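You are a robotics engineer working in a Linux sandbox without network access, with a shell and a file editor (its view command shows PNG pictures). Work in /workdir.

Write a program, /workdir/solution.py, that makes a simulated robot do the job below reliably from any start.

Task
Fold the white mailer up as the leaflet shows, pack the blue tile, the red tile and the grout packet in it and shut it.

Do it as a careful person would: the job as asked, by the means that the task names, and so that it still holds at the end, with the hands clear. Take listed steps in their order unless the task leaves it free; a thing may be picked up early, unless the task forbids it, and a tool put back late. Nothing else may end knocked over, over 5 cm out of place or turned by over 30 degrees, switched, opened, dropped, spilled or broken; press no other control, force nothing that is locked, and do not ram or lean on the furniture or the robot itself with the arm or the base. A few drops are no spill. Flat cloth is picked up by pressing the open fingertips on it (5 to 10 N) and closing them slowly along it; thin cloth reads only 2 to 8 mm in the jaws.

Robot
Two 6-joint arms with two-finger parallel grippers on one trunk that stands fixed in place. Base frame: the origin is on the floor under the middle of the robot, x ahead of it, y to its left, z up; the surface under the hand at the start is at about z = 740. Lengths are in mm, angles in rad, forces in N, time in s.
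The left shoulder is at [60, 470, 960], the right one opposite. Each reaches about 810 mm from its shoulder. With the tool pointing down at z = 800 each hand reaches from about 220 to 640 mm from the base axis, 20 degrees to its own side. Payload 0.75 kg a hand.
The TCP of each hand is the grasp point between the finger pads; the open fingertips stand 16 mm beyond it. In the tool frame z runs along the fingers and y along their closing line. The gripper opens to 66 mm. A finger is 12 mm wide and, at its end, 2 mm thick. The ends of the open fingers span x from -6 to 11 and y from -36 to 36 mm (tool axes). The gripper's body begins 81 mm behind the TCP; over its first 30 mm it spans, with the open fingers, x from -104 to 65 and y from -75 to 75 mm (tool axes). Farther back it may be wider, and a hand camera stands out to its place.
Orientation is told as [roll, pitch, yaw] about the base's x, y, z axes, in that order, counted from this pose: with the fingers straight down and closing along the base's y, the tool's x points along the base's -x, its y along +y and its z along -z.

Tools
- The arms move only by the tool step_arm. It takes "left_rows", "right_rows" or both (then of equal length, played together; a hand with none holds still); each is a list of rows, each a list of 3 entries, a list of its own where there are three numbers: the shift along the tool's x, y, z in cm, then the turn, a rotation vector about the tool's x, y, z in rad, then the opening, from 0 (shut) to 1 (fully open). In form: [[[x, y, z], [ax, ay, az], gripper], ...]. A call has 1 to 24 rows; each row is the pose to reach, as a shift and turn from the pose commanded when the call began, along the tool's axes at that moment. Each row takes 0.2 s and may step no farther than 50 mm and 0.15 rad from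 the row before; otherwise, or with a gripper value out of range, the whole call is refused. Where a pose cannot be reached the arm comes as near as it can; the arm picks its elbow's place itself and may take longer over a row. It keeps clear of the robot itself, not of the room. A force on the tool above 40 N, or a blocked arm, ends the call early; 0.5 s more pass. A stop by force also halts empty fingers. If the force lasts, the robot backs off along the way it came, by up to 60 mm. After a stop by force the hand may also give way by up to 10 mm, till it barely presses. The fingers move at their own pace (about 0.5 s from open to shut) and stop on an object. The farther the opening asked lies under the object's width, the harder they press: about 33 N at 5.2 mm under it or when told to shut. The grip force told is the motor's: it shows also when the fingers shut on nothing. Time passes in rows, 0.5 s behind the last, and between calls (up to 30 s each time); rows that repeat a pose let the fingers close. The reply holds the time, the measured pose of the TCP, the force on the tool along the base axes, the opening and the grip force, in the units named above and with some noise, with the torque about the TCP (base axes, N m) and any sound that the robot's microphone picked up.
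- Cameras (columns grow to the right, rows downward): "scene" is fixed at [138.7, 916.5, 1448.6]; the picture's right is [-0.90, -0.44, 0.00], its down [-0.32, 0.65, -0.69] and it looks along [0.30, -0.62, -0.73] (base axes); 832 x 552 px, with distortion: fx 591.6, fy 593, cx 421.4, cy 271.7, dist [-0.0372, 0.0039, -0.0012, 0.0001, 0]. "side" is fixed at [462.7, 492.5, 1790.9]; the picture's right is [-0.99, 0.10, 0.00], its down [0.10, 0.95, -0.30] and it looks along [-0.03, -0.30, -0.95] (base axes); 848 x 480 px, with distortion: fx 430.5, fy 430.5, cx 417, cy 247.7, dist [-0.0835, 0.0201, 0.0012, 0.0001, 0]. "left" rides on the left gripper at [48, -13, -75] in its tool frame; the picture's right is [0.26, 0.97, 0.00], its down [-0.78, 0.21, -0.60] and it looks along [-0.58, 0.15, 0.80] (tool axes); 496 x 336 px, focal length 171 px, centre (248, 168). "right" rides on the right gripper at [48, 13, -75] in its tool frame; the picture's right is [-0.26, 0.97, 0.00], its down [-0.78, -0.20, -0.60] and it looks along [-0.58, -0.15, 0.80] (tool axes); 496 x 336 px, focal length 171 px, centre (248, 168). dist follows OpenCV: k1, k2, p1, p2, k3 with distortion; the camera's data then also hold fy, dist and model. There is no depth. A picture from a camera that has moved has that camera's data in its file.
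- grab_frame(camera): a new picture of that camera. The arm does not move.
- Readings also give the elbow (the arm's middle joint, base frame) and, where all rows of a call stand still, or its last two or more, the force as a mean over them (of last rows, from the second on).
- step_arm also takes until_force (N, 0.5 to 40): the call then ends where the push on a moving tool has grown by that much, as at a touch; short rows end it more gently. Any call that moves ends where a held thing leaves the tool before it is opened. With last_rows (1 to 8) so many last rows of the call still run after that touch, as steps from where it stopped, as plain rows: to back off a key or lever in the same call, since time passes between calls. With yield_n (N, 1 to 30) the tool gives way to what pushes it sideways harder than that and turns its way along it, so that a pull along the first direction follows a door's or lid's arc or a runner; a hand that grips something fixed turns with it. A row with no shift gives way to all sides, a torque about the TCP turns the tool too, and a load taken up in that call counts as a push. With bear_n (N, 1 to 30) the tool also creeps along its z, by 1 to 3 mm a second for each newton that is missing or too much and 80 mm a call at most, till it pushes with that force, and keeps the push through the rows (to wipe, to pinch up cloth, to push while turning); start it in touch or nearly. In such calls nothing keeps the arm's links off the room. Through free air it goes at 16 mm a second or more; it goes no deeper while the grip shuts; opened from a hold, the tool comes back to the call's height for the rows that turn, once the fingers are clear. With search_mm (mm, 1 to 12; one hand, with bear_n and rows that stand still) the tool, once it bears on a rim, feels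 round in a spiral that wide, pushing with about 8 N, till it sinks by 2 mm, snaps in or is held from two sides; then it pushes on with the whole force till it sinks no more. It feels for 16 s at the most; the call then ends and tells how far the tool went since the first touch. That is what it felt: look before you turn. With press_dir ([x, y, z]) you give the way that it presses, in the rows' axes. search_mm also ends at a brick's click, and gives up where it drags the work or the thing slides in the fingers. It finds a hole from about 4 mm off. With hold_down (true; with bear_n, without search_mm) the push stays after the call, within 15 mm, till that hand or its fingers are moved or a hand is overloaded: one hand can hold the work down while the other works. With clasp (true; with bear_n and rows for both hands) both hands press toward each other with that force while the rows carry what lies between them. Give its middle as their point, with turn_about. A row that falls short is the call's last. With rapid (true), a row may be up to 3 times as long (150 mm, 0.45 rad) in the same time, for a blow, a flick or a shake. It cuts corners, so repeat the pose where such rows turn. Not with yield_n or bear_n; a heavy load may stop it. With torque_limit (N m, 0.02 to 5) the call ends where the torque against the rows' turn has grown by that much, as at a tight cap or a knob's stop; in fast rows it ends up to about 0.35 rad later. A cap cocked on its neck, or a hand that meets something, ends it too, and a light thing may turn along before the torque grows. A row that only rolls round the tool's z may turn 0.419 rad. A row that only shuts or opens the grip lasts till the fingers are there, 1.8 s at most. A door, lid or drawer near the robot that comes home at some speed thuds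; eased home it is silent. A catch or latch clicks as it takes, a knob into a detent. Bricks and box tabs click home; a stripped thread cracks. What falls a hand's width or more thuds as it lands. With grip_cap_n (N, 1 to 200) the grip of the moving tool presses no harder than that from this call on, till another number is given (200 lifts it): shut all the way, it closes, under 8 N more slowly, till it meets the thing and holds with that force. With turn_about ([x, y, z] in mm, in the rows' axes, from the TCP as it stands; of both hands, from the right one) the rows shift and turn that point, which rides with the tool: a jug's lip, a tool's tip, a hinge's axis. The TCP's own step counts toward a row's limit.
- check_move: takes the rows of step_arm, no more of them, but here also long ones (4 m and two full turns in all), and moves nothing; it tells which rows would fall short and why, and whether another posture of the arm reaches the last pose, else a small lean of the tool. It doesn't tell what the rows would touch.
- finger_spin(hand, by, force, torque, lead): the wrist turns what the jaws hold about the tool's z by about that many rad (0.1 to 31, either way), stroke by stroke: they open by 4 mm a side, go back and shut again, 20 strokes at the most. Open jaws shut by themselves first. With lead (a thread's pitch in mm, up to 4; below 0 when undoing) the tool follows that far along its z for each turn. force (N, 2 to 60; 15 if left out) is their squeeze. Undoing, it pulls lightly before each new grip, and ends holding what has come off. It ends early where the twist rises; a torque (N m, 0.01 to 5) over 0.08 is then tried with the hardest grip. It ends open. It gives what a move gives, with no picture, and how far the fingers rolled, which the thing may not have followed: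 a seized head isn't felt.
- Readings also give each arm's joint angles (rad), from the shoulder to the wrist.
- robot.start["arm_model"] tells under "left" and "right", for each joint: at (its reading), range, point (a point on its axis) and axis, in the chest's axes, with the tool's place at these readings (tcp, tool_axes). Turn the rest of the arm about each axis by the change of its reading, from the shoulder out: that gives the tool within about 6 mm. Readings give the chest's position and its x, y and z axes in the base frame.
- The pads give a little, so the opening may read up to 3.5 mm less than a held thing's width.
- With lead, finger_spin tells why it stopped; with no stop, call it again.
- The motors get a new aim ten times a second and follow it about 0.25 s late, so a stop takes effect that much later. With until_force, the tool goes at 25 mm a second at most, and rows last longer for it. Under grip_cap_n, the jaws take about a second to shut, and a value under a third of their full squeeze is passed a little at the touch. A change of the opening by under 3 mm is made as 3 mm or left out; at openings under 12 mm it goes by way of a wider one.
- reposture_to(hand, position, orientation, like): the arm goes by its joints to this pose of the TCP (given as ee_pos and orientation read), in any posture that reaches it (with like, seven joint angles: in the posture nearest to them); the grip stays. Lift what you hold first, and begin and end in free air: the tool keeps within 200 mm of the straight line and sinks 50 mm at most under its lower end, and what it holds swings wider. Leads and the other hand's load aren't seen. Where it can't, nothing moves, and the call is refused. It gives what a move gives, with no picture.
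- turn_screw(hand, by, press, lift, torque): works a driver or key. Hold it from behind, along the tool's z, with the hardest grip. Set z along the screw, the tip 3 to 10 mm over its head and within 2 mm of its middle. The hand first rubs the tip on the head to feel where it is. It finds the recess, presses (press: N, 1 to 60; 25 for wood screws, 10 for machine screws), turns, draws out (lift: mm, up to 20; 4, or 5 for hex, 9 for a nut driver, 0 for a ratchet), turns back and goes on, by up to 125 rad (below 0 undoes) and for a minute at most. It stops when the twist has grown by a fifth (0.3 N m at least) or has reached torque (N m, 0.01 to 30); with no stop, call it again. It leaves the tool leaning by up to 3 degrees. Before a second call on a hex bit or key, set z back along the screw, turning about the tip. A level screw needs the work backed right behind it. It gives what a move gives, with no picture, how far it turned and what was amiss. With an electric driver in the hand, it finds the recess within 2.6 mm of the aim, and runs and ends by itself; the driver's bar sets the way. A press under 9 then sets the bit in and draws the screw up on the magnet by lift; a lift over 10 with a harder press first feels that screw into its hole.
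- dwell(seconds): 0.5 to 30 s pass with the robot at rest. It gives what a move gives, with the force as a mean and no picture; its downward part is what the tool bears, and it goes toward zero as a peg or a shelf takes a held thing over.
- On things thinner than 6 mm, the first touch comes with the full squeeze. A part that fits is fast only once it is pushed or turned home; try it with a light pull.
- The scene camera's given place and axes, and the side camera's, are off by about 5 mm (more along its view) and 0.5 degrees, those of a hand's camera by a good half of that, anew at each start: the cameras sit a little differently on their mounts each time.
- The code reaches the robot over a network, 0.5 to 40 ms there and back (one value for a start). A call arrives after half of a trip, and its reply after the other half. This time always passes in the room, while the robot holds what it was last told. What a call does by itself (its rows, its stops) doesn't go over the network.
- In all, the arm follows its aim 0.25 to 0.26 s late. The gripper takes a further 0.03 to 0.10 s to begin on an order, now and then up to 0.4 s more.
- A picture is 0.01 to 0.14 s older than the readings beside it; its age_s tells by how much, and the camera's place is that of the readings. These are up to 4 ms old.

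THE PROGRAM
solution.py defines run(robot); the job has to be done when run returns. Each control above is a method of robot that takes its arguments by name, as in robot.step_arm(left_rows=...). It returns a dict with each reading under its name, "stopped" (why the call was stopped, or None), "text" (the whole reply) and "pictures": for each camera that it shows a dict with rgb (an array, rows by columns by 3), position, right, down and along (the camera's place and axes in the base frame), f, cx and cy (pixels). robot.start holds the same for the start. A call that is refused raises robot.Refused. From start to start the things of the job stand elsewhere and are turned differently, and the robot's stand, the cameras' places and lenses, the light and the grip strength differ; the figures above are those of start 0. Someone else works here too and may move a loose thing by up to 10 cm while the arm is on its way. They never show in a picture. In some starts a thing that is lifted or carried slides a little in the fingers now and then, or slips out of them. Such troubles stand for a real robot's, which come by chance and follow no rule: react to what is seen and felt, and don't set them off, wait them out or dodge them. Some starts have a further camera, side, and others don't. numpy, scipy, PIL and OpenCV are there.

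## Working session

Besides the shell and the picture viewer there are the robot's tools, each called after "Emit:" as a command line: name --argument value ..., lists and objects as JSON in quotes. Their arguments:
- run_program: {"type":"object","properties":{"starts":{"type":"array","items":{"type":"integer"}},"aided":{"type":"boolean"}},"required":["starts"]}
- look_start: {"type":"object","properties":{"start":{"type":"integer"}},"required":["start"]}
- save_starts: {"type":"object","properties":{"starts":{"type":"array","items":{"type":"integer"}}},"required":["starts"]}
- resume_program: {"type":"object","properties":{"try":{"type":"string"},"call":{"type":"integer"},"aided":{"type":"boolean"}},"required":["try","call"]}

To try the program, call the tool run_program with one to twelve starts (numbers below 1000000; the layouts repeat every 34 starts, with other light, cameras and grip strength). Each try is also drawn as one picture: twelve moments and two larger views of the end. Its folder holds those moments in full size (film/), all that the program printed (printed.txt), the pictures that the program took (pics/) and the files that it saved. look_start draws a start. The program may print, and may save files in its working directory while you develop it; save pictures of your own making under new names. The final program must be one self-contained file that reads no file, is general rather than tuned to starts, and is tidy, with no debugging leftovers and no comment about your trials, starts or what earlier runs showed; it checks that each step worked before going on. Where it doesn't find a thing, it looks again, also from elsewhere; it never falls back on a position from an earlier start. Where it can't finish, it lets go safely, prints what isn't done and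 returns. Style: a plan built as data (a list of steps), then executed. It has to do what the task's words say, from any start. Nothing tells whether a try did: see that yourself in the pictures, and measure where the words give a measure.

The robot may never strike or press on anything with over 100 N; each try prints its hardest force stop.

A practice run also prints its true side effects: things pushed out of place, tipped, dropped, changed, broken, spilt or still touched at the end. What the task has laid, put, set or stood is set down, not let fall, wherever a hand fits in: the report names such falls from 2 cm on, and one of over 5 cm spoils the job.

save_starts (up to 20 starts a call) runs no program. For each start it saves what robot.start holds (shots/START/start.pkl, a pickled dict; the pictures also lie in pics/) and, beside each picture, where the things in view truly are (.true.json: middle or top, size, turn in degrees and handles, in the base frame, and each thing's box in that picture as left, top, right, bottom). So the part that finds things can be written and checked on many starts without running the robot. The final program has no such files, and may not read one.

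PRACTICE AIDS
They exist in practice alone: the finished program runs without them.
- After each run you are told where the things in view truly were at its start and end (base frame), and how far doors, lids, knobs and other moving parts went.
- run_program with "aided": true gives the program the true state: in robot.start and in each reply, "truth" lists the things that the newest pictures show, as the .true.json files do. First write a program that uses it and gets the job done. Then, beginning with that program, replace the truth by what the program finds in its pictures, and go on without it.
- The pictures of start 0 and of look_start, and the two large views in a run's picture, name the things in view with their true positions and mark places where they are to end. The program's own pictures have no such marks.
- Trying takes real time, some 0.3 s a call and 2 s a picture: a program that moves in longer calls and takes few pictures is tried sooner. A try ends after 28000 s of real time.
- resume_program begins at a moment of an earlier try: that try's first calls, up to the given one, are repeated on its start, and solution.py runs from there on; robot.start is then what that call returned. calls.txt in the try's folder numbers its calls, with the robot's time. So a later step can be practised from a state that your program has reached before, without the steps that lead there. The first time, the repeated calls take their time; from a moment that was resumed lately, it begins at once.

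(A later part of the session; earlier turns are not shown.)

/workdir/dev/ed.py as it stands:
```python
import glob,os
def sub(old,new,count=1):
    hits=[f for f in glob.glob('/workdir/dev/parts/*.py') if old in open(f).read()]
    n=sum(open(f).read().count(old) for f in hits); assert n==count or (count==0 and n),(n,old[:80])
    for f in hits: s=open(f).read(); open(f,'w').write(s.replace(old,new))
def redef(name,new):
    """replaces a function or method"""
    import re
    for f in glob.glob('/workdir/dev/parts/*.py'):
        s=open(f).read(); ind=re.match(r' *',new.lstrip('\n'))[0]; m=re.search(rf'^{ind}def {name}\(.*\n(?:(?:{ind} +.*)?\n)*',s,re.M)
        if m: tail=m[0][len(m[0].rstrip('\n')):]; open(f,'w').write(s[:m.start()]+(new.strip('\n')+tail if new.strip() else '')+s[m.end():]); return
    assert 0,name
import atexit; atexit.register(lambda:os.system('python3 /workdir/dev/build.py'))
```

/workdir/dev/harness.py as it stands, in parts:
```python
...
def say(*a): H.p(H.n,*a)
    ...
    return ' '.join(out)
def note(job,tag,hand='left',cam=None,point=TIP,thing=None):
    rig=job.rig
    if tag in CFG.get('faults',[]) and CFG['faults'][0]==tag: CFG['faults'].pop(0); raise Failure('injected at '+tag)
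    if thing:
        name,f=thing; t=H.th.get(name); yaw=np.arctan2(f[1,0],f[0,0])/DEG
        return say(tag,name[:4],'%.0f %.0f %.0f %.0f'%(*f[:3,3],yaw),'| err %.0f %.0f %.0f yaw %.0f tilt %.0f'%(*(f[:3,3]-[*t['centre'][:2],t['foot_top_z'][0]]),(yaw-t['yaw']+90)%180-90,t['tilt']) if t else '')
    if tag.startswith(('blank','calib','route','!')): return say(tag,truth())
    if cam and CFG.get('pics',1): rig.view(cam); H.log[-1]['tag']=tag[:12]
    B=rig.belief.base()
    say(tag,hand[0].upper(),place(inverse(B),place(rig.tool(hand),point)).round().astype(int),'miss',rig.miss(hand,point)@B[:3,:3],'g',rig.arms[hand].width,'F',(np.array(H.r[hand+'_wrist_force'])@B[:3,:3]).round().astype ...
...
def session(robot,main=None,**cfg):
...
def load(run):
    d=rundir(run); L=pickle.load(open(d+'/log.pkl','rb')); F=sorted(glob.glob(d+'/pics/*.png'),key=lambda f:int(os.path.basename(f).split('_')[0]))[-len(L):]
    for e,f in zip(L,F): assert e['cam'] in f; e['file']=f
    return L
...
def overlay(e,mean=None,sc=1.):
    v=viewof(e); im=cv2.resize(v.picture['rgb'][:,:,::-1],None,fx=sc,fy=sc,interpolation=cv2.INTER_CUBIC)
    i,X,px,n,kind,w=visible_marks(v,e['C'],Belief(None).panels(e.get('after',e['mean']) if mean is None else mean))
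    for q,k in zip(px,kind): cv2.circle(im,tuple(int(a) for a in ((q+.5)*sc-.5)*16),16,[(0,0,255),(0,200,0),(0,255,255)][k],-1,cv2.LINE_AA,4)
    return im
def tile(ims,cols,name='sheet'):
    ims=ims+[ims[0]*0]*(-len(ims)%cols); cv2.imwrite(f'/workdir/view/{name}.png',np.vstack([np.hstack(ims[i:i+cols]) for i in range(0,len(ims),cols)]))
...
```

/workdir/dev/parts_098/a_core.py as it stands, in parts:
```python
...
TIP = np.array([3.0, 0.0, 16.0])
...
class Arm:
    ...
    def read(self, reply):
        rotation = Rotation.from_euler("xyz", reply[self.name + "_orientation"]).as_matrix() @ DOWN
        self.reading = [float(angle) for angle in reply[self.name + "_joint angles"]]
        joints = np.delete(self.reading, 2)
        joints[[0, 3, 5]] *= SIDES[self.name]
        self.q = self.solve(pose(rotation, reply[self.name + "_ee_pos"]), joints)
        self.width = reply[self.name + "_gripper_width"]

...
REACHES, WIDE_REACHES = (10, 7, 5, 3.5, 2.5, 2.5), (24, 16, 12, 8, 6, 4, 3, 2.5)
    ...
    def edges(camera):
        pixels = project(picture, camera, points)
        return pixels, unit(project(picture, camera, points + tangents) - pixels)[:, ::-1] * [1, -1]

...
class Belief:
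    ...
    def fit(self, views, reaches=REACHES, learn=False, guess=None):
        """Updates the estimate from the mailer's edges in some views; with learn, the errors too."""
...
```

```bash
cd /workdir/dev; PYTHONPATH=. python3 -c "
from ed import *
sub('85 if held else 120','85 if held else 108')"; awk '/^def tuck_in/{f=1} f' parts/g_shut.py; grep -n "def wings_inside" -A6 parts/g_shut.py; for s in 8020 8014 8003; do echo == $s; awk '/MARK tuck_in/{f=1} f' ../runs/098_start$s/log.txt | cut -c1-150 | head -16; done
```

```text
def tuck_in(job):
    """The left hand pinches the lid and the tuck towards each other, and lowers the tuck behind the front wall."""
    rig = job.rig

    def tool(way, tuck, lid, spare=0.0):
        spin, lean = way
        back, front = (place(job.local(name, {"tuck": tuck, "lid": lid}), [0, TUCK_HINGE + v, -CARD / 2])
                       for name, v in (("lid", -37), ("tuck", 40)))
        span = back - front
        return (job.at(front + span / 2, turn(lean * DEG * unit(span)) @ np.cross(span, U), spin * span),
                min(np.linalg.norm(span) + spare, OPEN))

    keys = [(job.angle("tuck"), job.angle("lid")), (118, 45), (118, 60), (108, 68)]
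    way = job.approach("left", product((1, -1), (0, -15)), lambda way: [(raised(tool(way, *keys[0])[0], 50), {})] + [
        (tool(way, *key)[0], {"tuck": key[0], "lid": key[1]}) for key in keys[:-1]], OPEN, ["tuck", "lid"], 2)
    keys[0] = job.angle("tuck") + 3, job.angle("lid")
    rig.move("left", [tool(way, *keys[0], 12)], speed=10, rest=1)
    rig.grip("left", tool(way, *keys[0])[1])
    rig.grip("right", 8, grip_cap_n=200)
    job.back_off("right", 70)
    note(job, "taken", cam="right")
    for pair in zip(keys, keys[1:]):
        rig.move("left", [tool(way, *key) for key in between(pair, 4)])
        note(job, f"tuck {pair[1]}")
    rig.grip("left", tool(way, *keys[-1], 6)[1])
    job.back_off("left", 60)
    job.expect({"tuck": 104, "lid": 68})
    job.look(measure=["lid", "tuck", *WINGS])


def tuck_inside(job):
    edge = place(job.local("tuck"), [0, 312, 0])
    return shut(job) or wings_inside(job) and edge[1] > -HALF_WIDTH - 2 and edge[2] < HEIGHT - 3


def press_lid(job):
    rig = job.rig

    def tool(closing, lid, clear=0.0):
        return against(job, "lid", {"lid": lid}, [0, TUCK_HINGE - 19], -W, compass(closing), clear)

    way = job.approach("left", (90, 270, 180, 0), lambda way: [
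        (tool(way, job.angle("lid"), 35), {}), (tool(way, 90), {"lid": 90})], 0, ["lid", "tuck", "front"])
    rig.move("left", [tool(way, lid) for lid in steps(job.angle("lid"), 90, 2)], speed=8)
    note(job, "down")
    rig.move("left", tool(way, 90), push=-14 * W * (rig.miss("left")[2] > -6), rest=2)
    note(job, "pressed", "left", "right")
    job.lid_home = rig.miss("left")[2] > -3
    rig.move("left", tool(way, 90, 50), speed=10, rest=5)
    job.expect({"lid": 90, "tuck": 90}, 2)
    job.look(measure=["lid", "tuck", *WINGS])


def shut(job):
    """Whether the lid was felt to go home, and neither it nor a flap is seen to stand out."""
    return job.lid_home and bent(job, "lid", 82) and all(bent(job, flap, 60) for flap in ("tuck", *WINGS))
83:def wings_inside(job):
84-    return shut(job) or bent(job, "lid", 28) and all(bent(job, wing, 84) for wing in WINGS)
85-
86-
87-def grip_tuck(job, *goals):
88-    """The right hand grips the tuck from the side; gives its poses on through some angles of the tuck and the lid."""
89-    def keys(size):
== 8020
568 MARK tuck_in t=874 real 1584
570 look l 42/43  T~111/104 | 
571 down L [ -2 -40  69] miss [ 1.6 -1.3 -1.6] g 0.0 F [0 4 5] | L=89 T=90
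573 pressed L [ -4 -42  65] miss [3.6 1.3 1.4] g 0.0 F [ 2  3 11] | L=91 T=89
578 look lrsi 480/825 L:-8 T:38 lw:57 rw:89 L~-8/91 lw~57/88 T~38/89 | 
578 MARK press_lid t=888 real 1603
578 PRINT Could not press the lid shut: it did not come out as it should @ | 
587 look lrsi 837/968 L:99 T:87 rw:89 lw:96 L~99/91 lw~96/88 | 
590 END F=90 B=91 L=99 T=87 ro=89 rr=89 ri=91 rw=89 rfe=88 rbe=89 lo=89 lr=88 li=92 lw=96 lfe=93 lbe=92 | 
== 8014
535 MARK tuck_in t=832 real 1497
537 look l 50/51  T~109/104 | 
538 down L [ -1 -40  68] miss [ 0.6 -0.8 -0.5] g 0.0 F [0 1 6] | B=91 L=90 T=90
540 pressed L [ -1 -41  66] miss [1.2 0.3 1.8] g 0.0 F [ 0  2 19] | 
545 look lrsi 439/710 L:12 T:92 lw:88 rw:18 L~12/91 rw~18/89 | 
545 MARK press_lid t=847 real 1516
545 PRINT Could not press the lid shut: it did not come out as it should @ | 
554 look lrsi 729/807 L:88 T:91 rw:99 lw:86 rw~99/89 | 
557 END F=89 B=91 L=88 T=91 ro=89 rr=89 ri=89 rw=99 rfe=89 rbe=86 lo=89 lr=89 li=92 lw=86 lfe=92 lbe=94 | 
== 8003
552 MARK tuck_in t=881 real 1558
554 look l 54/56  rw~93/89 T~111/104 | 
555 down L [  0 -40  67] miss [ 0.4 -0.5 -0.3] g 0.0 F [1 3 5] | L=90 T=90
557 pressed L [ -1 -41  65] miss [1.  0.4 1.8] g 0.0 F [ 4  5 16] | 
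562 look lrsi 445/485 L:89 T:87 lw:89 rw:93  | 
562 MARK press_lid t=895 real 1577
566 END F=90 B=91 L=89 T=87 ro=89 rr=89 ri=90 rw=93 rfe=90 rbe=91 lo=90 lr=90 li=91 lw=89 lfe=94 lbe=93 | 
```

```bash
cd /workdir/dev; sed -n 425,567p parts/a_core.py
```

```text
def mark_blank():
    """Points along the blank's edges: their panel, place, tangent, outward direction and sort."""
    marks = []
    for index, name in enumerate(NAMES):
        outline = np.array(PANELS[name][3], float)
        sense = np.sign(cv2.contourArea(outline.astype(np.float32), True))
        for a, b in zip(outline, np.roll(outline, -1, 0)):
            count = int(np.linalg.norm(b - a) / 4.95)
            tangent = unit(b - a)
            outward = sense * tangent[::-1] * [1, -1]
            for k in range(count):
                point = a + (k + 0.5) / count * (b - a)
                beyond = panel_at(point + 2.2 * outward)
                neighbour = NAMES[beyond] if beyond >= 0 else ""
                if not neighbour or PANELS[neighbour][0] != name:
                    marks.append((index, *point, 0, *tangent, 0, *outward, 0,
                                  FOLD if neighbour == PANELS[name][0] else CUT))
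    for u in (-91.2, 91.2):
        for s in (-1, 1):
            marks += [(0, u, s * v, 0, 0, 1, 0, 1, 0, 0, SLOT) for v in (23, 28, 33, 38, 42)]
            marks += [(0, u, s * v, 0, 1, 0, 0, 0, s * k, 0, SLOT_END) for v, k in ((19.7, 1), (45, -1))]
    marks = np.array(marks)
    return marks[:, 0].astype(int), marks[:, 1:4], marks[:, 4:7], marks[:, 7:10], marks[:, 10].astype(int)


MARK_PANEL, MARK_POINT, MARK_TANGENT, MARK_OUTWARD, MARK_SORT = mark_blank()


def unfold(base, angles):
    """Each panel's frame (which carries the flat blank's coordinates) for crease angles in degrees."""
    frames = {"floor": base @ pose(None, [0, 0, CARD / 2])}
    for name in CREASES:
        parent, pivot, axis, _ = PANELS[name]
        angle = angles.get(name, 0) * DEG
        frames[name] = frames[parent] @ nudge([0, 0, 0, axis[0] * angle, axis[1] * angle, 0], [*pivot, 0])
    return frames


def dot_blank():
    """Points spread over the flat blank, and their panels."""
    grid = np.mgrid[-240:241:15, -135:316:15].reshape(2, -1).T
    grid = grid[panel_at(grid) >= 0]
    return np.r_[MARK_POINT[::2, :2], grid], np.r_[MARK_PANEL[::2], panel_at(grid)]


DOT_POINT, DOT_PANEL = dot_blank()


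def card_cloud(panels, without=()):
    """Points spread over the mailer, but for some of its panels."""
    keep = np.array([name not in without for name in NAMES])[DOT_PANEL]
    frames = np.array([panels[name] for name in NAMES])[DOT_PANEL[keep]]
    return np.einsum("nij,nj->ni", frames[:, :3, :2], DOT_POINT[keep]) + frames[:, :3, 3]


def cast(frames, eye, targets):
    """Where the rays from the eye meet each panel, as a share of the way to their targets."""
    origin = np.einsum("pji,pj->pi", frames[:, :3, :3], eye - frames[:, :3, 3])[:, None]
    rays = (targets - eye) @ frames[:, :3, :3]
    share = -origin[..., 2] / np.where(np.abs(rays[..., 2]) < 1e-9, 1e-9, rays[..., 2])
    hit = panel_at(origin[..., :2] + share[..., None] * rays[..., :2]) == np.arange(len(frames))[:, None]
    return np.where(hit & (share > 0), share, np.inf)


def visible_marks(view, camera, panels):
    """The marks that a view shows: index, place, pixel, normal in the picture, kind of edge and weight."""
    picture, eye = view.picture, camera[:3, 3]
    frames = np.array([panels[name] for name in NAMES])
    axes = frames[MARK_PANEL, :3, :3]
    points, tangents, outward = (np.einsum("nij,nj->ni", axes, v) for v in (MARK_POINT, MARK_TANGENT, MARK_OUTWARD))
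    points = points + frames[MARK_PANEL, :3, 3]
    distance = np.linalg.norm(points - eye, axis=1)
    rays = (points - eye) / distance[:, None]
    points -= CARD / 2 * axes[:, :, 2] * np.sign(dot(axes[:, :, 2], rays))[:, None]
    aside = np.cross(tangents, rays)
    pixels = project(picture, camera, points)
    index = np.nonzero((rays @ camera[:3, 2] > 0.35) & in_frame(picture, pixels) & (dot(aside, aside) > 0.06))[0]
    index = index[~view.hidden[pixels[index, 1].round().astype(int), pixels[index, 0].round().astype(int)]]
    points, pixels, distance, sort = points[index], pixels[index], distance[index], MARK_SORT[index]
    aside = unit(aside[index]) * np.where(dot(aside, outward)[index] < 0, -1, 1)[:, None]
    keep = np.ones(len(index), bool)
    for k in (-1, 0, 1):
        shares = cast(frames, eye, points + k * aside * np.maximum(2.5 * distance / picture["f"], 2.5)[:, None])
        shares[MARK_PANEL[index], np.arange(len(index))] = np.inf
        behind = (shares.min(0) - 1) * distance
        keep &= behind > (-9 if k else -2.5)
    backdrop = np.abs(dot(frames[shares.argmin(0), :3, 2], axes[index, :, 2]))
    flatness = np.array([0] + [panels[name][:3, 2] @ panels[PANELS[name][0]][:3, 2] for name in CREASES])
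    on_card = (sort == CUT) & np.isfinite(behind)
    keep &= ~(on_card & (behind < 12) & (backdrop > 0.9)) & ~((sort == FOLD) & (flatness[MARK_PANEL[index]] > 0.85))
    kinds = np.where(sort == SLOT, GROOVE, np.where(on_card | (sort == FOLD), STEP, FALLING))
    along = project(picture, camera, points + tangents[index]) - pixels
    normals = unit(along)[:, ::-1] * [1, -1]
    normals *= np.sign(dot(project(picture, camera, points + aside) - pixels, normals))[:, None]
    weights = np.minimum(1.25 * np.linalg.norm(along, axis=1), 1)
    return tuple(a[keep] for a in (index, points, pixels, normals, kinds, weights))


class View:
    """A picture, with the joint angles of the arm that took it, its colour cast and what the robot hides in it."""

    def __init__(self, name, picture, q):
        self.name, self.picture, self.q = name, picture, q
        self.camera = self.cast = self.hidden = None
        self.grey = cv2.GaussianBlur(picture["rgb"][:, :, 1:].mean(2).astype(np.float32), (0, 0), 0.6)


class Belief:
    """A Gaussian estimate of the mailer's place and creases, and of the arms' and cameras' errors."""

    PARTS = {"left": slice(22, 46), "right": slice(46, 70), "scene": slice(70, 76), "side": slice(76, 82)}
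    DRIFT = np.r_[2.5, 2.5, 0.4, np.multiply([0.2, 0.2, 0.8] + [0.1 if "rim" in name else 1 for name in CREASES], DEG)]

    def __init__(self, arms):
        self.arms = arms
        self.mean = np.zeros(82)
        self.mean[2] = TABLE
        fixed_camera = np.r_[[6] * 3, [0.6 * DEG] * 3]
        self.cov = np.diag(np.r_[[0.02] * 3, [1e-4] * 19, ARM_SPREAD, ARM_SPREAD, fixed_camera, fixed_camera] ** 2)
        self.seen = self.matched = np.zeros(len(NAMES))

    def base(self, mean=None):
        x = self.mean if mean is None else mean
        return pose(turn([x[3], x[4], 0]) @ about_z(x[5]), x[:3])

    def angles(self, mean=None):
        return dict(zip(CREASES, (self.mean if mean is None else mean)[6:22] / DEG))

    def panels(self, mean=None):
        return unfold(self.base(mean), self.angles(mean))

    def errors(self, hand):
        return self.mean[self.PARTS[hand]]

    def reset(self, index, value, spread):
        if value is not None:
            self.mean[index] = value
        self.cov[index, :] = self.cov[:, index] = 0
        self.cov[index, index] = spread ** 2

    def expect(self, crease, angle=None, spread=5.0):
        self.reset(6 + CREASES.index(crease), None if angle is None else angle * DEG, spread * DEG)
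```

```bash
cd /workdir/dev; sed -n 580,677p parts/a_core.py; cat relook.py; cat > exp.py <<'EOF'
from harness import *
def run(robot):
    session(robot,fails=4)
EOF
```

```text
        return nudge(wobble, place(tool, TIP)) @ tool @ arm.mount, place(tool, TIP)

    def fit(self, views, reaches=REACHES, learn=False, guess=None):
        """Updates the estimate from the mailer's edges in some views; with learn, the errors too."""
        free = np.r_[np.arange(82 if learn else 22), 82 + np.arange(6 * len(views))]
        prior = np.r_[self.mean, np.zeros(6 * len(views))]
        cov = np.diag(np.r_[np.zeros(82), np.tile([0.4] * 3 + [0.15 * DEG] * 3, len(views))] ** 2)
        cov[:82, :82] = self.cov
        information = np.linalg.inv(cov[np.ix_(free, free)])
        x = prior.copy()
        if guess is not None:
            x[:len(guess)] = guess
        for reach in reaches:
            panels = self.panels(x)
            pivots = np.array([place(panels[name], [*PANELS[name][1], 0]) for name in CREASES])
            axes = np.array([panels[name][:3, :2] @ PANELS[name][2] for name in CREASES])
            found = []
            for k, view in enumerate(views):
                own = slice(82 + 6 * k, 88 + 6 * k)
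                camera, centre = self.camera(view, x, x[own])
                index, points, pixels, normals, kinds, density = visible_marks(view, camera, panels)
                if not len(index):
                    continue
                offsets, weights = edge_candidates(view.grey, pixels, normals, kinds, reach)
                slope = np.stack([dot(project(view.picture, camera, points + 0.1 * e) - pixels, normals) * 10
                                  for e in np.eye(3)], 1)
                jacobian = np.zeros((len(index), len(x)))
                jacobian[:, :6] = np.c_[slope, np.cross(points - x[:3], slope)]
                jacobian[:, 6:22] = (np.cross(points, slope) @ axes.T - slope @ np.cross(axes, pivots).T) \
                    * CARRIED_BY[MARK_PANEL[index]]
                jacobian[:, own] = -np.c_[slope, np.cross(points - centre, slope)]
                jacobian[:, self.PARTS[view.name]] = jacobian[:, own] @ (
                    np.eye(6) if view.q is None else self.arms[view.name].error_jacobian(view.q))
                found.append((jacobian[:, free], offsets, weights * density[:, None], MARK_PANEL[index]))
            if not found:
                self.seen = self.matched = np.zeros(len(NAMES))
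                return 0.0
            jacobian, offsets, weights, owners = map(np.concatenate, zip(*found))
            step, normal, good = robust_step(jacobian, offsets, weights, information,
                                             information @ (prior - x)[free], reach)
            x[free] += step
        count = 82 if learn else 22
        self.mean = x[:82]
        self.cov[:count, :] = self.cov[:, :count] = 0
        self.cov[:count, :count] = np.linalg.inv(normal)[:count, :count]
        self.seen = np.bincount(owners, minlength=len(NAMES))
        self.matched = np.bincount(owners[good], minlength=len(NAMES))
        return good.mean()

    def support(self, views, mean, reach):
        """How well the views' edges bear out an estimate."""
        panels, total = self.panels(mean), 0.0
        for view in views:
            index, _, pixels, normals, kinds, density = visible_marks(view, self.camera(view, mean)[0], panels)
            if len(index):
                offsets, weights = edge_candidates(view.grey, pixels, normals, kinds, 1.5 * reach)
                hits = (weights * np.exp(-0.5 * (offsets / reach) ** 2)).max(1)
                total += (hits - np.where(kinds == FALLING, 0.4, 0.15)) @ density
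        return total

    def doubter(self, views):
        """A function that doubts estimates if they are far from this one, or leave white on the table unexplained."""
        flat = panel_at(place(inverse(self.base()), grid_at(0))[..., :2]) >= 0
        around = cv2.dilate(flat.astype(np.uint8), np.ones((21, 21))) > flat
        flat &= (np.indices(flat.shape) % 3 == 0).all(0)
        spots, shown = grid_at(0)[flat], [(view.camera[:3, 3], paleness(view, around)[flat]) for view in views]

        def explained(mean):
            frames = np.array(list(map(self.panels(mean).get, NAMES)))
            return sum(0.8 * pale.clip(-0.3) @ np.isfinite(cast(frames, eye, spots)).any(0) for eye, pale in shown)

        def doubts(trials):
            white = np.array(list(map(explained, trials)))
            return np.maximum(white.max() - white - 3, 0) + np.minimum(np.abs(trials - self.mean).max(1) / 0.075, 4)

        return doubts

    def search(self, views, indices, shifts, reach, doubts=lambda trials: 0):
        """The estimate with some entries shifted in that one of many ways that the views bear out best."""
        trials = np.tile(self.mean, (len(shifts), 1))
        trials[:, indices] += shifts
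        return trials[np.argmax(np.array([self.support(views, mean, reach) for mean in trials]) - doubts(trials))]

    def observe(self, views, creases):
        """Brings the estimate up to date, trying some creases at all angles; tells whether it fits the views."""
        self.cov[np.diag_indices(22)] += self.DRIFT ** 2
        self.fit(views, WIDE_REACHES if self.cov[0, 0] > 50 else REACHES)
        doubts = self.doubter(views) if creases else None
        for crease in creases:
            k = [6 + CREASES.index(name) for name in sorted({crease, crease.replace("inner", "rim")})]
            angles = np.arange(-60 if crease == "lid" else 0, 150 if "ear" in crease else 112, 3 / len(k)) * DEG
            found = self.search(views, k, np.r_[np.zeros((1, len(k))), angles[:, None] - self.mean[k]], 2, doubts)
            for index in k:
                self.reset(index, found[index], 3 * DEG / len(k))
        if creases:
            self.fit(views, (5, 3.5, 2.5))
        return self.matched.sum() > 0.55 * max(self.seen.sum(), 20)

# relook.py RUN:START CALL "creases expr" : observes again with the logged views of a look
from harness import *
import harness
def again(run,n,creases):
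    L=load(run); k=max(i for i,e in enumerate(L) if e['n']<=n); E=[L[k]]
    while L[k-1]['n']==E[0]['n']-1 and L[k-1]['tag'] in('look','<listcomp>'): k-=1; E.insert(0,L[k])
    job=job_at(run,n); b=job.belief; b.mean=E[0]['mean'].copy(); b.cov=np.diag(E[0]['cov']); t=time.time()
    ok=harness._observe(b,[viewof(e) for e in E],creases)
    A={}; [A.update(e['angles']) for e in E]
    print(run,n,ok,'%d/%d %.1fs'%(b.matched.sum(),b.seen.sum(),time.time()-t),' '.join(f'{short(k)}~{v:.0f}/{A[k]:.0f}' for k,v in b.angles().items() if k in A and (abs(v-A[k])>5 or k in creases)))
if __name__=='__main__':
    for a in sys.argv[2:]: r,n=a.rsplit(':',1); again(r,int(n),eval(sys.argv[1]))
```

Emit:
resume_program --try "098_start8020" --call 568 --aided true

```text
start 8020: the program ran to its end; ended at 915 s after 22 calls; force stops 0; side effects: none; picture: runs/102_start8020/film.png
truly, at the start (base frame, mm): white mailer middle [357.0, 188.0, 741.0], turned -62.0 degrees; blue tile middle [426.0, -144.0, 757.0], turned -153.0 degrees; white mailer inside top [361.0, 190.0, 742.0], turned -62.0 degrees; red tile middle [461.0, -221.0, 757.0], turned -153.0 degrees; grout packet middle [497.0, -298.0, 758.0], turned -158.0 degrees; white mailer back wall middle [441.0, 233.0, 741.0], turned to -0.0 degrees (shut 90.0, open 0.0); white mailer front wall middle [274.0, 144.0, 741.0], turned to 0.0 degrees (shut 90.0, open 0.0); white mailer right outer wall middle [418.0, 73.0, 741.0], turned to 0.0 degrees (shut 90.0, open 0.0); white mailer right back ear middle [496.0, 125.0, 741.0], turned to 0.0 degrees (shut 90.0, open 0.0); white mailer right front ear middle [331.0, 38.0, 741.0], turned to -0.0 degrees (shut 90.0, open 0.0); white mailer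 left outer wall middle [296.0, 303.0, 741.0], turned to -0.0 degrees (shut 90.0, open 0.0); sample board middle [461.0, -221.0, 744.0], turned -155.0 degrees; white mailer right wall top middle [435.0, 41.0, 741.0], turned to 0.0 degrees (shut 90.0, open 0.0); white mailer left back ear middle [383.0, 338.0, 741.0], turned to 0.0 degrees (shut 90.0, open 0.0); white mailer left front ear middle [218.0, 251.0, 741.0], turned to -0.0 degrees (shut 90.0, open 0.0); white mailer lid middle [524.0, 276.0, 741.0], turned to 0.0 degrees (shut 90.0, open 0.0)
truly, at the end (base frame, mm): white mailer left wall top middle [354.0, 367.0, 809.0], turned to 88.1 degrees (shut 90.0, open 0.0); white mailer left outer wall middle [354.0, 370.0, 775.0], turned to 89.6 degrees (shut 90.0, open 0.0); white mailer left lid wing middle [354.0, 362.0, 781.0], turned to 88.4 degrees (shut 90.0, open 0.0); white mailer left inner wall middle [354.0, 365.0, 776.0], turned to 92.0 degrees (shut 90.0, open 0.0); sample board middle [461.0, -221.0, 744.0], turned -155.0 degrees; white mailer lid middle [359.0, 274.0, 807.0], turned to 90.8 degrees (shut 90.0, open 0.0); white mailer front wall middle [298.0, 270.0, 775.0], turned to 89.2 degrees (shut 90.0, open 0.0); white mailer back wall middle [420.0, 278.0, 775.0], turned to 91.1 degrees (shut 90.0, open 0.0); white mailer right wall top middle [365.0, 180.0, 809.0], turned to 90.1 degrees (shut 90.0, open 0.0); white mailer right lid wing middle [364.0, 186.0, 781.0], turned to 89.2 degrees (shut 90.0, open 0.0); white mailer right inner wall middle [365.0, 183.0, 776.0], turned to 89.3 degrees (shut 90.0, open 0.0); white mailer right outer wall middle [366.0, 178.0, 775.0], turned to 89.6 degrees (shut 90.0, open 0.0)
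truly, parts that move: white mailer back wall turns from 90 (shut) to 0 (open) degrees: -0 at the start, -0.2 to 91.7 on the way, 91.1 at the end; white mailer front wall turns from 90 (shut) to 0 (open) degrees: 0 at the start, 0 to 91.7 on the way, 89.2 at the end; white mailer right outer wall turns from 90 (shut) to 0 (open) degrees: 0 at the start, -2.1 to 90.3 on the way, 89.6 at the end; white mailer right back ear turns from 90 (shut) to 0 (open) degrees: 0 at the start, 0 to 144.7 on the way, 89.6 at the end; white mailer right front ear turns from 90 (shut) to 0 (open) degrees: -0 at the start, -0 to 144.7 on the way, 89.5 at the end; white mailer left outer wall turns from 90 (shut) to 0 (open) degrees: -0 at the start, -0 to 108.2 on the way, 89.6 at the end; white mailer right wall top turns from 90 (shut) to 0 (open) degrees: 0 at the start, -0.3 to 102.5 on the way, 90.1 at the end; white mailer left back ear turns from 90 (shut) to 0 (open) degrees: 0 at the start, 0 to 144.3 on the way, 89.6 at the end
Could not press the lid shut: it did not come out as it should
```

```bash
cd /workdir/dev; cat ../runs/102_start8020/log.txt | cut -c1-150; python3 - <<'EOF'
from harness import *
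L=load('102:8020'); E=[e for e in L if 574<e['n']<=578]
ims=[]
for e in E:
    im=overlay(e,e['mean'],1.); ims.append(cv2.resize(im,(620,400)))
tile(ims,2); print([e['cam'] for e in E])
EOF
```

```text
568 resumed 098_start8020 tuck_in 0.6
570 look l 42/43  T~111/104 d~1,-5 | F=90 ro=90 rbe=90 rfe=90 rr=90 L=67 lr=88 lw=88 rw=89 T=104 ri=89 x=360 y=274 yaw=-86
571 down L [ -2 -40  68] miss [ 1.9 -1.2 -1.3] g 0.0 F [1 2 5] | B=91 lfe=90 L=90 T=90
573 pressed L [ -3 -41  66] miss [3.  0.3 1.2] g 0.0 F [ 3  5 14] | li=92
578 look lrsi 463/822 L:-7 T:41 lw:57 rw:90 L~-7/91 lw~57/88 T~41/89 | lo=90
578 MARK press_lid t=886 real 21
578 PRINT Could not press the lid shut: it did not come out as it should @ | 
587 look lrsi 852/971 L:98 T:87 rw:93 lw:99 L~98/91 lw~99/88 | 
590 END F=90 B=91 L=98 T=87 ro=89 rr=89 ri=91 rw=93 rfe=89 rbe=85 lo=89 lr=88 li=92 lw=99 lfe=93 lbe=92 | 
['left', 'right', 'scene', 'side']
```

View /workdir/view/sheet.png

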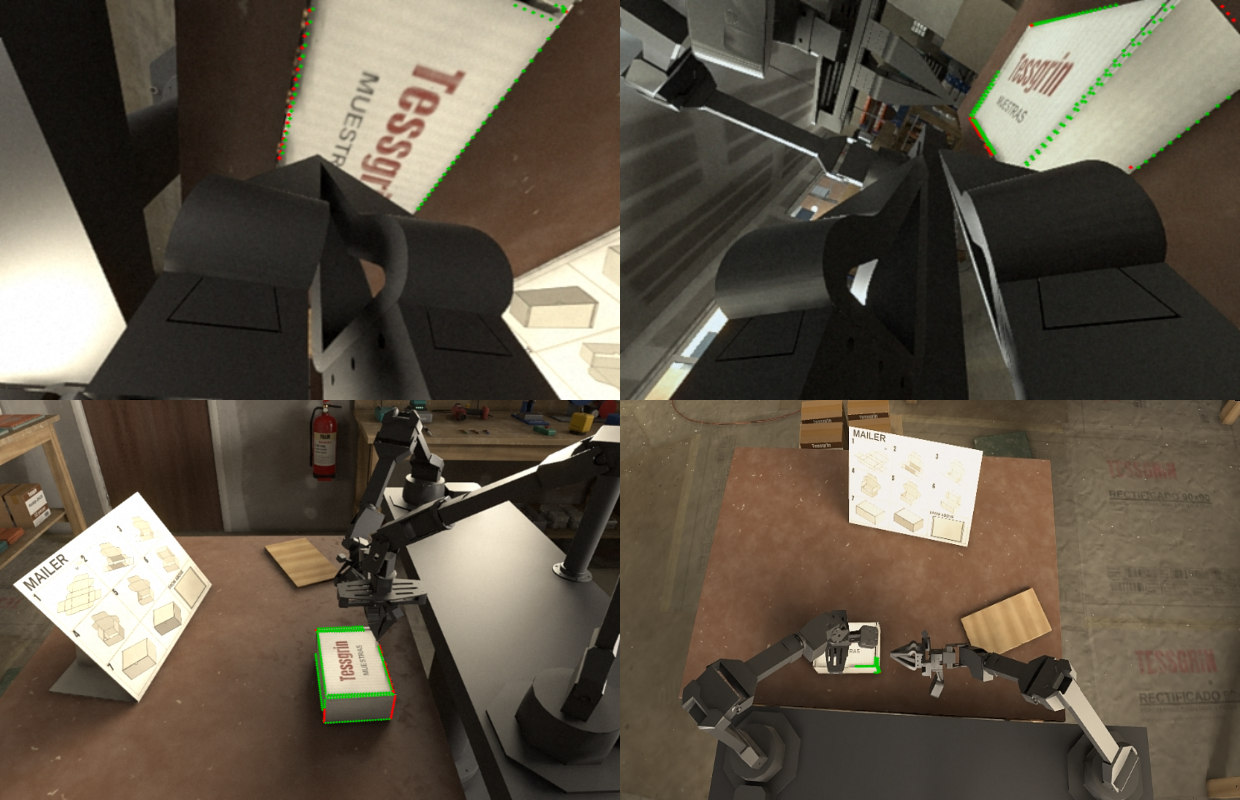

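```bash
cd /workdir/dev; grep -n "^REACHES\|^WIDE_REACHES" parts/a_core.py; cat > /tmp/e4.py <<'EOF'
from ed import *
sub('''        """Brings the estimate up to date, trying some creases at all angles; tells whether it fits the views."""
        self.cov[np.diag_indices(22)] += self.DRIFT ** 2
        self.fit(views, WIDE_REACHES if self.cov[0, 0] > 50 else REACHES)
''','''        """Brings the estimate up to date, trying some creases at all angles; tells whether it fits the views.

        What those trials find is dropped if the whole then fits much worse, as when print is taken for edges."""
        self.cov[np.diag_indices(22)] += self.DRIFT ** 2
        share = self.fit(views, WIDE_REACHES if self.cov[0, 0] > 50 else REACHES)
        untried = self.mean.copy(), self.cov.copy(), self.seen, self.matched
''')
sub('''        if creases:
            self.fit(views, (5, 3.5, 2.5))
''','''        if creases and self.fit(views, (5, 3.5, 2.5)) < share - 0.15:
            note(self, "reverted %.2f %d/%d" % (share, self.matched.sum(), self.seen.sum()))
            self.mean, self.cov, self.seen, self.matched = untried
''')
EOF
PYTHONPATH=. python3 /tmp/e4.py; python3 - <<'EOF'
s=open('harness.py').read()
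s=s.replace("def note(job,tag,hand='left',cam=None,point=TIP,thing=None):\n    rig=job.rig\n","def note(job,tag,hand='left',cam=None,point=TIP,thing=None):\n    if tag.startswith('reverted'): return say(tag) if H else print(tag)\n    rig=job.rig\n")
open('harness.py','w').write(s)
EOF
python3 relook.py '["lid","tuck",*WINGS]' 102:8020:578; cat ../runs/087_start8012/printed.txt; awk '/MARK roll_right_side/{f=1} /fold_left_wing/{exit} f' ../runs/098_start8012/log.txt | cut -c1-140
```

```text
282:REACHES, WIDE_REACHES = (10, 7, 5, 3.5, 2.5, 2.5), (24, 16, 12, 8, 6, 4, 3, 2.5)
reverted 0.90 458/813
102:8020 578 True 524/585 1.7s L~89/91 T~90/89 rw~89/89 lw~88/88
Could not pack the red tile: stopped in row 1 (left hand): the force on the tool passed its limit at 40 N (the readings are from after the stop); the commanded pose is now the measured one
368 MARK roll_right_side t=563 real 1153
371 look l 167/194  lfe~94/90 | 
373 route [352.1 306.1 -92.7] to [358. 264. -92.] | 
374 slid L [-53   5  20] miss [1.3 1.3 0.1] g 5.3 F [-2 -6  2] | x=359 y=266
377 look lsi 466/542   | 
382 look lsi 603/709   | 
382 MARK slide_mailer t=578 real 1171
386 sight 0.95 blue 506 -34 749 -81 | err -1 -1 0 yaw 1 tilt 0
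386 sight 1.18 red  421 -43 749 98 | err -1 -1 0 yaw -0 tilt 0
386 sight 1.48 grou 336 -51 749 -86 | err -1 -2 0 yaw 1 tilt 0
389 sight 1.03 blue 506 -32 749 -82 | err -1 1 0 yaw -0 tilt 0
391 gripped R [294 159  13] miss [-1.5  0.8  1.9] g 49.4 F [ 10 -13   3] | 
397 held 0.99 [-2.  -0.5] blue 350 102 786 -90 | err -3 0 -2 yaw -0 tilt 1
399 down R [163   0   6] miss [ 2.5 -0.5 -1.7] g 49.4 F [11 -6  2] | 
402 sight 1.04 blue 350 104 740 -90 | err -2 0 0 yaw 0 tilt 0
406 sight 1.04 blue 350 103 740 -90 | err -2 0 0 yaw 0 tilt 0
408 gripped L [163  -2   4] miss [-0.3  1.6  0.3] g 49.4 F [3 3 8] | 
416 look lsi 611/707   | 
417 held 0.98 [0. 0.] blue 363 296 830 -2 | err -2 -1 1 yaw 0 tilt 0
419 down L [-31   0   6] miss [-0.2  3.5 -1.3] g 49.4 F [-2 -1 14] | 
422 sight 1.03 blue 359 296 742 -2 | err -2 -0 -0 yaw -0 tilt 0
422 MARK pack blue tile t=637 real 1226
426 sight 1.19 red  421 -43 749 -81 | err -1 -1 0 yaw 1 tilt 0
426 sight 1.49 grou 335 -51 749 -85 | err -2 -2 0 yaw 2 tilt 0
429 sight 1.03 red  420 -41 749 -82 | err -2 1 0 yaw -0 tilt 0
431 gripped L [304  72  12] miss [0.3 1.7 1.3] g 49.4 F [10  7  6] | 
440 look lsi 623/714   | 
441 held 1.00 [ 1.  -0.5] red  361 233 830 -2 | err -2 -2 -0 yaw -0 tilt 0
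443 down L [31  2  5] miss [ 0.3  1.6 -0.3] g 49.4 F [-1 -2  9] | 
446 sight 1.10 red  360 235 742 -2 | err -2 0 -0 yaw -0 tilt 0
446 MARK pack red tile t=675 real 1267
450 sight 1.54 grou 336 -51 749 -85 | err -1 -2 0 yaw 2 tilt 0
452 sight 1.06 grou 336 -50 749 -87 | err -1 -1 0 yaw -0 tilt 0
454 gripped L [313 -11   8] miss [3.1 1.  4.6] g 44.1 F [-6 -3  2] | 
463 look lsi 694/787   | 
464 held 1.06 [-3.5  0. ] grou 358 266 829 -2 | err -3 -0 -4 yaw -0 tilt 0
466 down L [ 0  6 20] miss [0.2 1.3 0.1] g 44.1 F [0 2 3] | 
469 sight 1.03 grou 360 267 758 -3 | err -3 -0 -0 yaw 0 tilt 0
469 MARK pack grout packet t=703 real 1296
472 look l 166/185   | 
479 look rsi 516/551 L:-13 lw:94  | B=91 L=-14 F=89 lw=92
```

```bash
cd /workdir/dev; cat parts/f_pack.py
```

```text
# ----------------------------------------------------------------- packing

GRIP_FORCE = {"blue tile": 28, "red tile": 28, "grout packet": 12}
GRASPS = [(spin, lean, roll) for roll in both_ways(0, 8, 11) for lean in both_ways(0, 12, 24, 30, 36, 42, 48, 56)
          for spin in (1, -1)]


def grasp(spin, lean, roll):
    """The tool's pose in a thing's frame, when it holds the thing across its width."""
    cant = turn(roll * DEG * U)
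    height = 4 + 5 * abs(np.sin(lean * DEG)) + 25 * abs(np.sin(roll * DEG))
    return hand_pose(np.eye(4), height * W, cant @ slant(lean, U), cant @ (spin * V))


def berth(job, name):
    return job.belief.base() @ pose(about_z(90 * DEG), BERTHS[name])


def lies_in_box(job, name):
    """Whether a thing lies in the box, clear of where the wings and the tuck come down."""
    return all(covers(job.belief.base() @ pose(None, 5 * V), (168, 122), corner)
               for corner in place(job.things[name], block(name)))


def packed(job, name):
    return name in job.stowed


def reaches(job, hand, tool, opening, points):
    rows = job.rig.posture(hand, [raised(tool, 45), tool])[0]
    return rows is not None and all(job.rig.gap(hand, q, opening, points) > 2 for q in rows)


def grips(job, hand, name, frame, ways):
    """Those of some ways of gripping a thing for which a hand has room at a place."""
    points = job.obstacles(without=[name, "board", "floor"])
    return [way for way in ways if reaches(job, hand, frame @ grasp(*way), SIZES[name][1], points)]


def check_grip(job, hand, name):
    if abs(job.rig.arms[hand].width - SIZES[name][1] + 1) > 6:
        raise Slip(f"the {name} is not in the {hand} hand")


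def pick_up(job, hand, name, way):
    """Lifts a thing, and tells whether it was still where it had been seen."""
    rig, first = job.rig, job.things[name]
    job.go(hand, raised(first, 45) @ grasp(*way), OPEN, 2, [first @ grasp(*way)])
    if not sight(job, name, [rig.view(hand)]):
        return find_things(job, name)
    if np.abs(place(first, block(name)) - place(job.things[name], block(name))).max() > 15:
        return False
    tool = job.things[name] @ grasp(*way)
    rig.move(hand, [raised(tool, 25), tool], speed=10, rest=1)
    rig.grip(hand, 0, grip_cap_n=GRIP_FORCE[name])
    note(job, "gripped", hand)
    del job.things[name]
    check_grip(job, hand, name)
    rig.arms[hand].load = inverse(grasp(*way)), SIZES[name]
    rig.move(hand, raised(tool, 45), speed=12)
    return True


def slid_by(job, hand, name):
    """How far a thing has slid along its length in the fingers."""
    held = job.rig.tool(hand) @ job.rig.arms[hand].load[0]
    frame, shown = fit_thing(name, [job.rig.view(hand, load=False)], [held])
    note(job, f"held {shown:.2f} {(inverse(held) @ frame)[:2, 3]}", hand, thing=(name, frame))
    along, across = (inverse(held) @ frame)[:2, 3]
    return along if shown > 0.3 and abs(across) < 5 and abs(along) > 3 else 0.0


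def set_down(job, hand, name, way, goal, drop):
    """Takes a held thing over the place that a function gives, and lowers it by so much until it stands."""
    rig = job.rig
    for _ in range(4):
        job.go(hand, raised(goal(), drop) @ grasp(*way), 0, 2, [goal() @ grasp(*way)])
        rig.settle(hand)
        check_grip(job, hand, name)
        if in_mailer(job, goal()[:2, 3]) and job.look(hand, *rig.fixed) > 15:
            continue
        tool = goal() @ pose(None, -slid_by(job, hand, name) * U) @ grasp(*way)
        rig.move(hand, [raised(tool, drop), raised(tool, 6)], speed=14)
        rig.move(hand, raised(tool, -1.5), speed=4, rest=1)
        note(job, "down", hand)
        if rig.miss(hand)[2] > -9:
            rig.arms[hand].load, job.last_seen[name] = None, goal()
            rig.grip(hand, SIZES[name][1] + 6)
            rig.move(hand, raised(tool, drop), speed=20, rest=1, grip_cap_n=200)
            return sight(job, name, [rig.view(hand)])
        rig.move(hand, raised(tool, drop), speed=14)
    raise Failure(f"the {name} does not go down")


def carry(job, hand, name, ways, goal, drop):
    job.park(OTHER[hand])
    way = job.roomiest(hand, ways, lambda way: [(raised(goal(), h) @ grasp(*way), {}) for h in (drop, 0)],
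                       SIZES[name][1] + 4, ["floor", *SIZES], enough=5)
    if pick_up(job, hand, name, way):
        set_down(job, hand, name, way, goal, drop)


def draw_nearer(job, name):
    """Hooks the shut fingers over the far edge of a thing and draws it nearer, or else takes the box out of the way."""
    rig, frame, points = job.rig, job.things[name], job.obstacles(without=[name, "board"])
    away = unit(np.r_[frame[:2, 3] - [330, 0], 0])
    for veer, tilt, hand, spin in product(both_ways(0, 35), (0, 20, 30, 40, 50, 60, 68), SIDES, (1, -1)):
        radial = unit(np.r_[frame[:2, 3] - rig.arms[hand].shoulder[:2], 0])
        outward = about_z(veer * DEG) @ unit(away + radial)
        reach = np.min(np.divide(SIZES[name], 2) / np.maximum(np.abs(outward @ frame[:3, :3]), 1e-6))
        tool = hand_pose(np.eye(4), place(frame, SIZES[name][2] * W) + reach * outward, slant(tilt, radial),
                         spin * np.cross(W, radial), TIP + [7 * spin, 0, -11])
        shift = pose(None, -45 * outward)
        if reaches(job, hand, tool, 0, points) and reaches(job, hand, shift @ tool, 0, points):
            job.park(OTHER[hand])
            job.go(hand, raised(tool, 45), 0, 0, [tool])
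            rig.move(hand, pose(None, 5 * outward) @ tool, speed=10)
            rig.move(hand, [shift @ tool, raised(shift @ tool, 45)], speed=6)
            note(job, "drawn", hand, hand)
            return find_things(job, name)
    if job.work_place == SIDE_PLACE:
        raise Failure(f"the {name} is out of reach")
    job.work_place = SIDE_PLACE
    return slide_mailer(job)


def relay(job, name, onward):
    """Brings a thing to a free place from which the left hand can take it in one of some ways."""
    points = job.obstacles(without=[name])
    spots = [lying_at(x, y, yaw * DEG) for y in (*both_ways(0, 30, 60, 80, 100), 115, -130, -160)
             for x in (350, 380, 320, 410, 295, 440) for yaw in both_ways(90, 120, 60, 150)]
    spots = [spot for spot in spots
             if box_distance(place(inverse(spot), points), np.zeros(3), np.array([SIZES[name][0] / 2, 36, 300])) > 12]
    for hand in SIDES:
        picks = grips(job, hand, name, job.things[name], GRASPS)[:4]
        for spot in spots:
            if (puts := grips(job, hand, name, spot, picks)) and grips(job, "left", name, spot, onward):
                return carry(job, hand, name, puts, spot.copy, 45)
    draw_nearer(job, name)


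def pack(job, name):
    """Brings a thing into the box with the left hand, by way of the right one if it lies too far off."""
    find_things(job, *(other for other in GOODS if not packed(job, other)))
    for _ in range(8):
        if name not in job.things:
            find_things(job, name)
        if lies_in_box(job, name):
            job.stowed[name], job.work_place = inverse(job.belief.base()) @ job.things.pop(name), BOX_PLACE
            return
        walls = job.obstacles(without=["floor", *SIZES])
        onward = [way for way in product((1, -1), both_ways(0, 10, 20), (0,))
                  if reaches(job, "left", berth(job, name) @ grasp(*way), 54, walls)]
        for _ in range(2):
            job.things[name] = job.things[name] @ pose(about_z(np.pi))
            if ways := grips(job, "left", name, job.things[name], onward):
                carry(job, "left", name, ways, partial(berth, job, name), 90 - BERTHS[name][2])
                break
        else:
            relay(job, name, onward)
```

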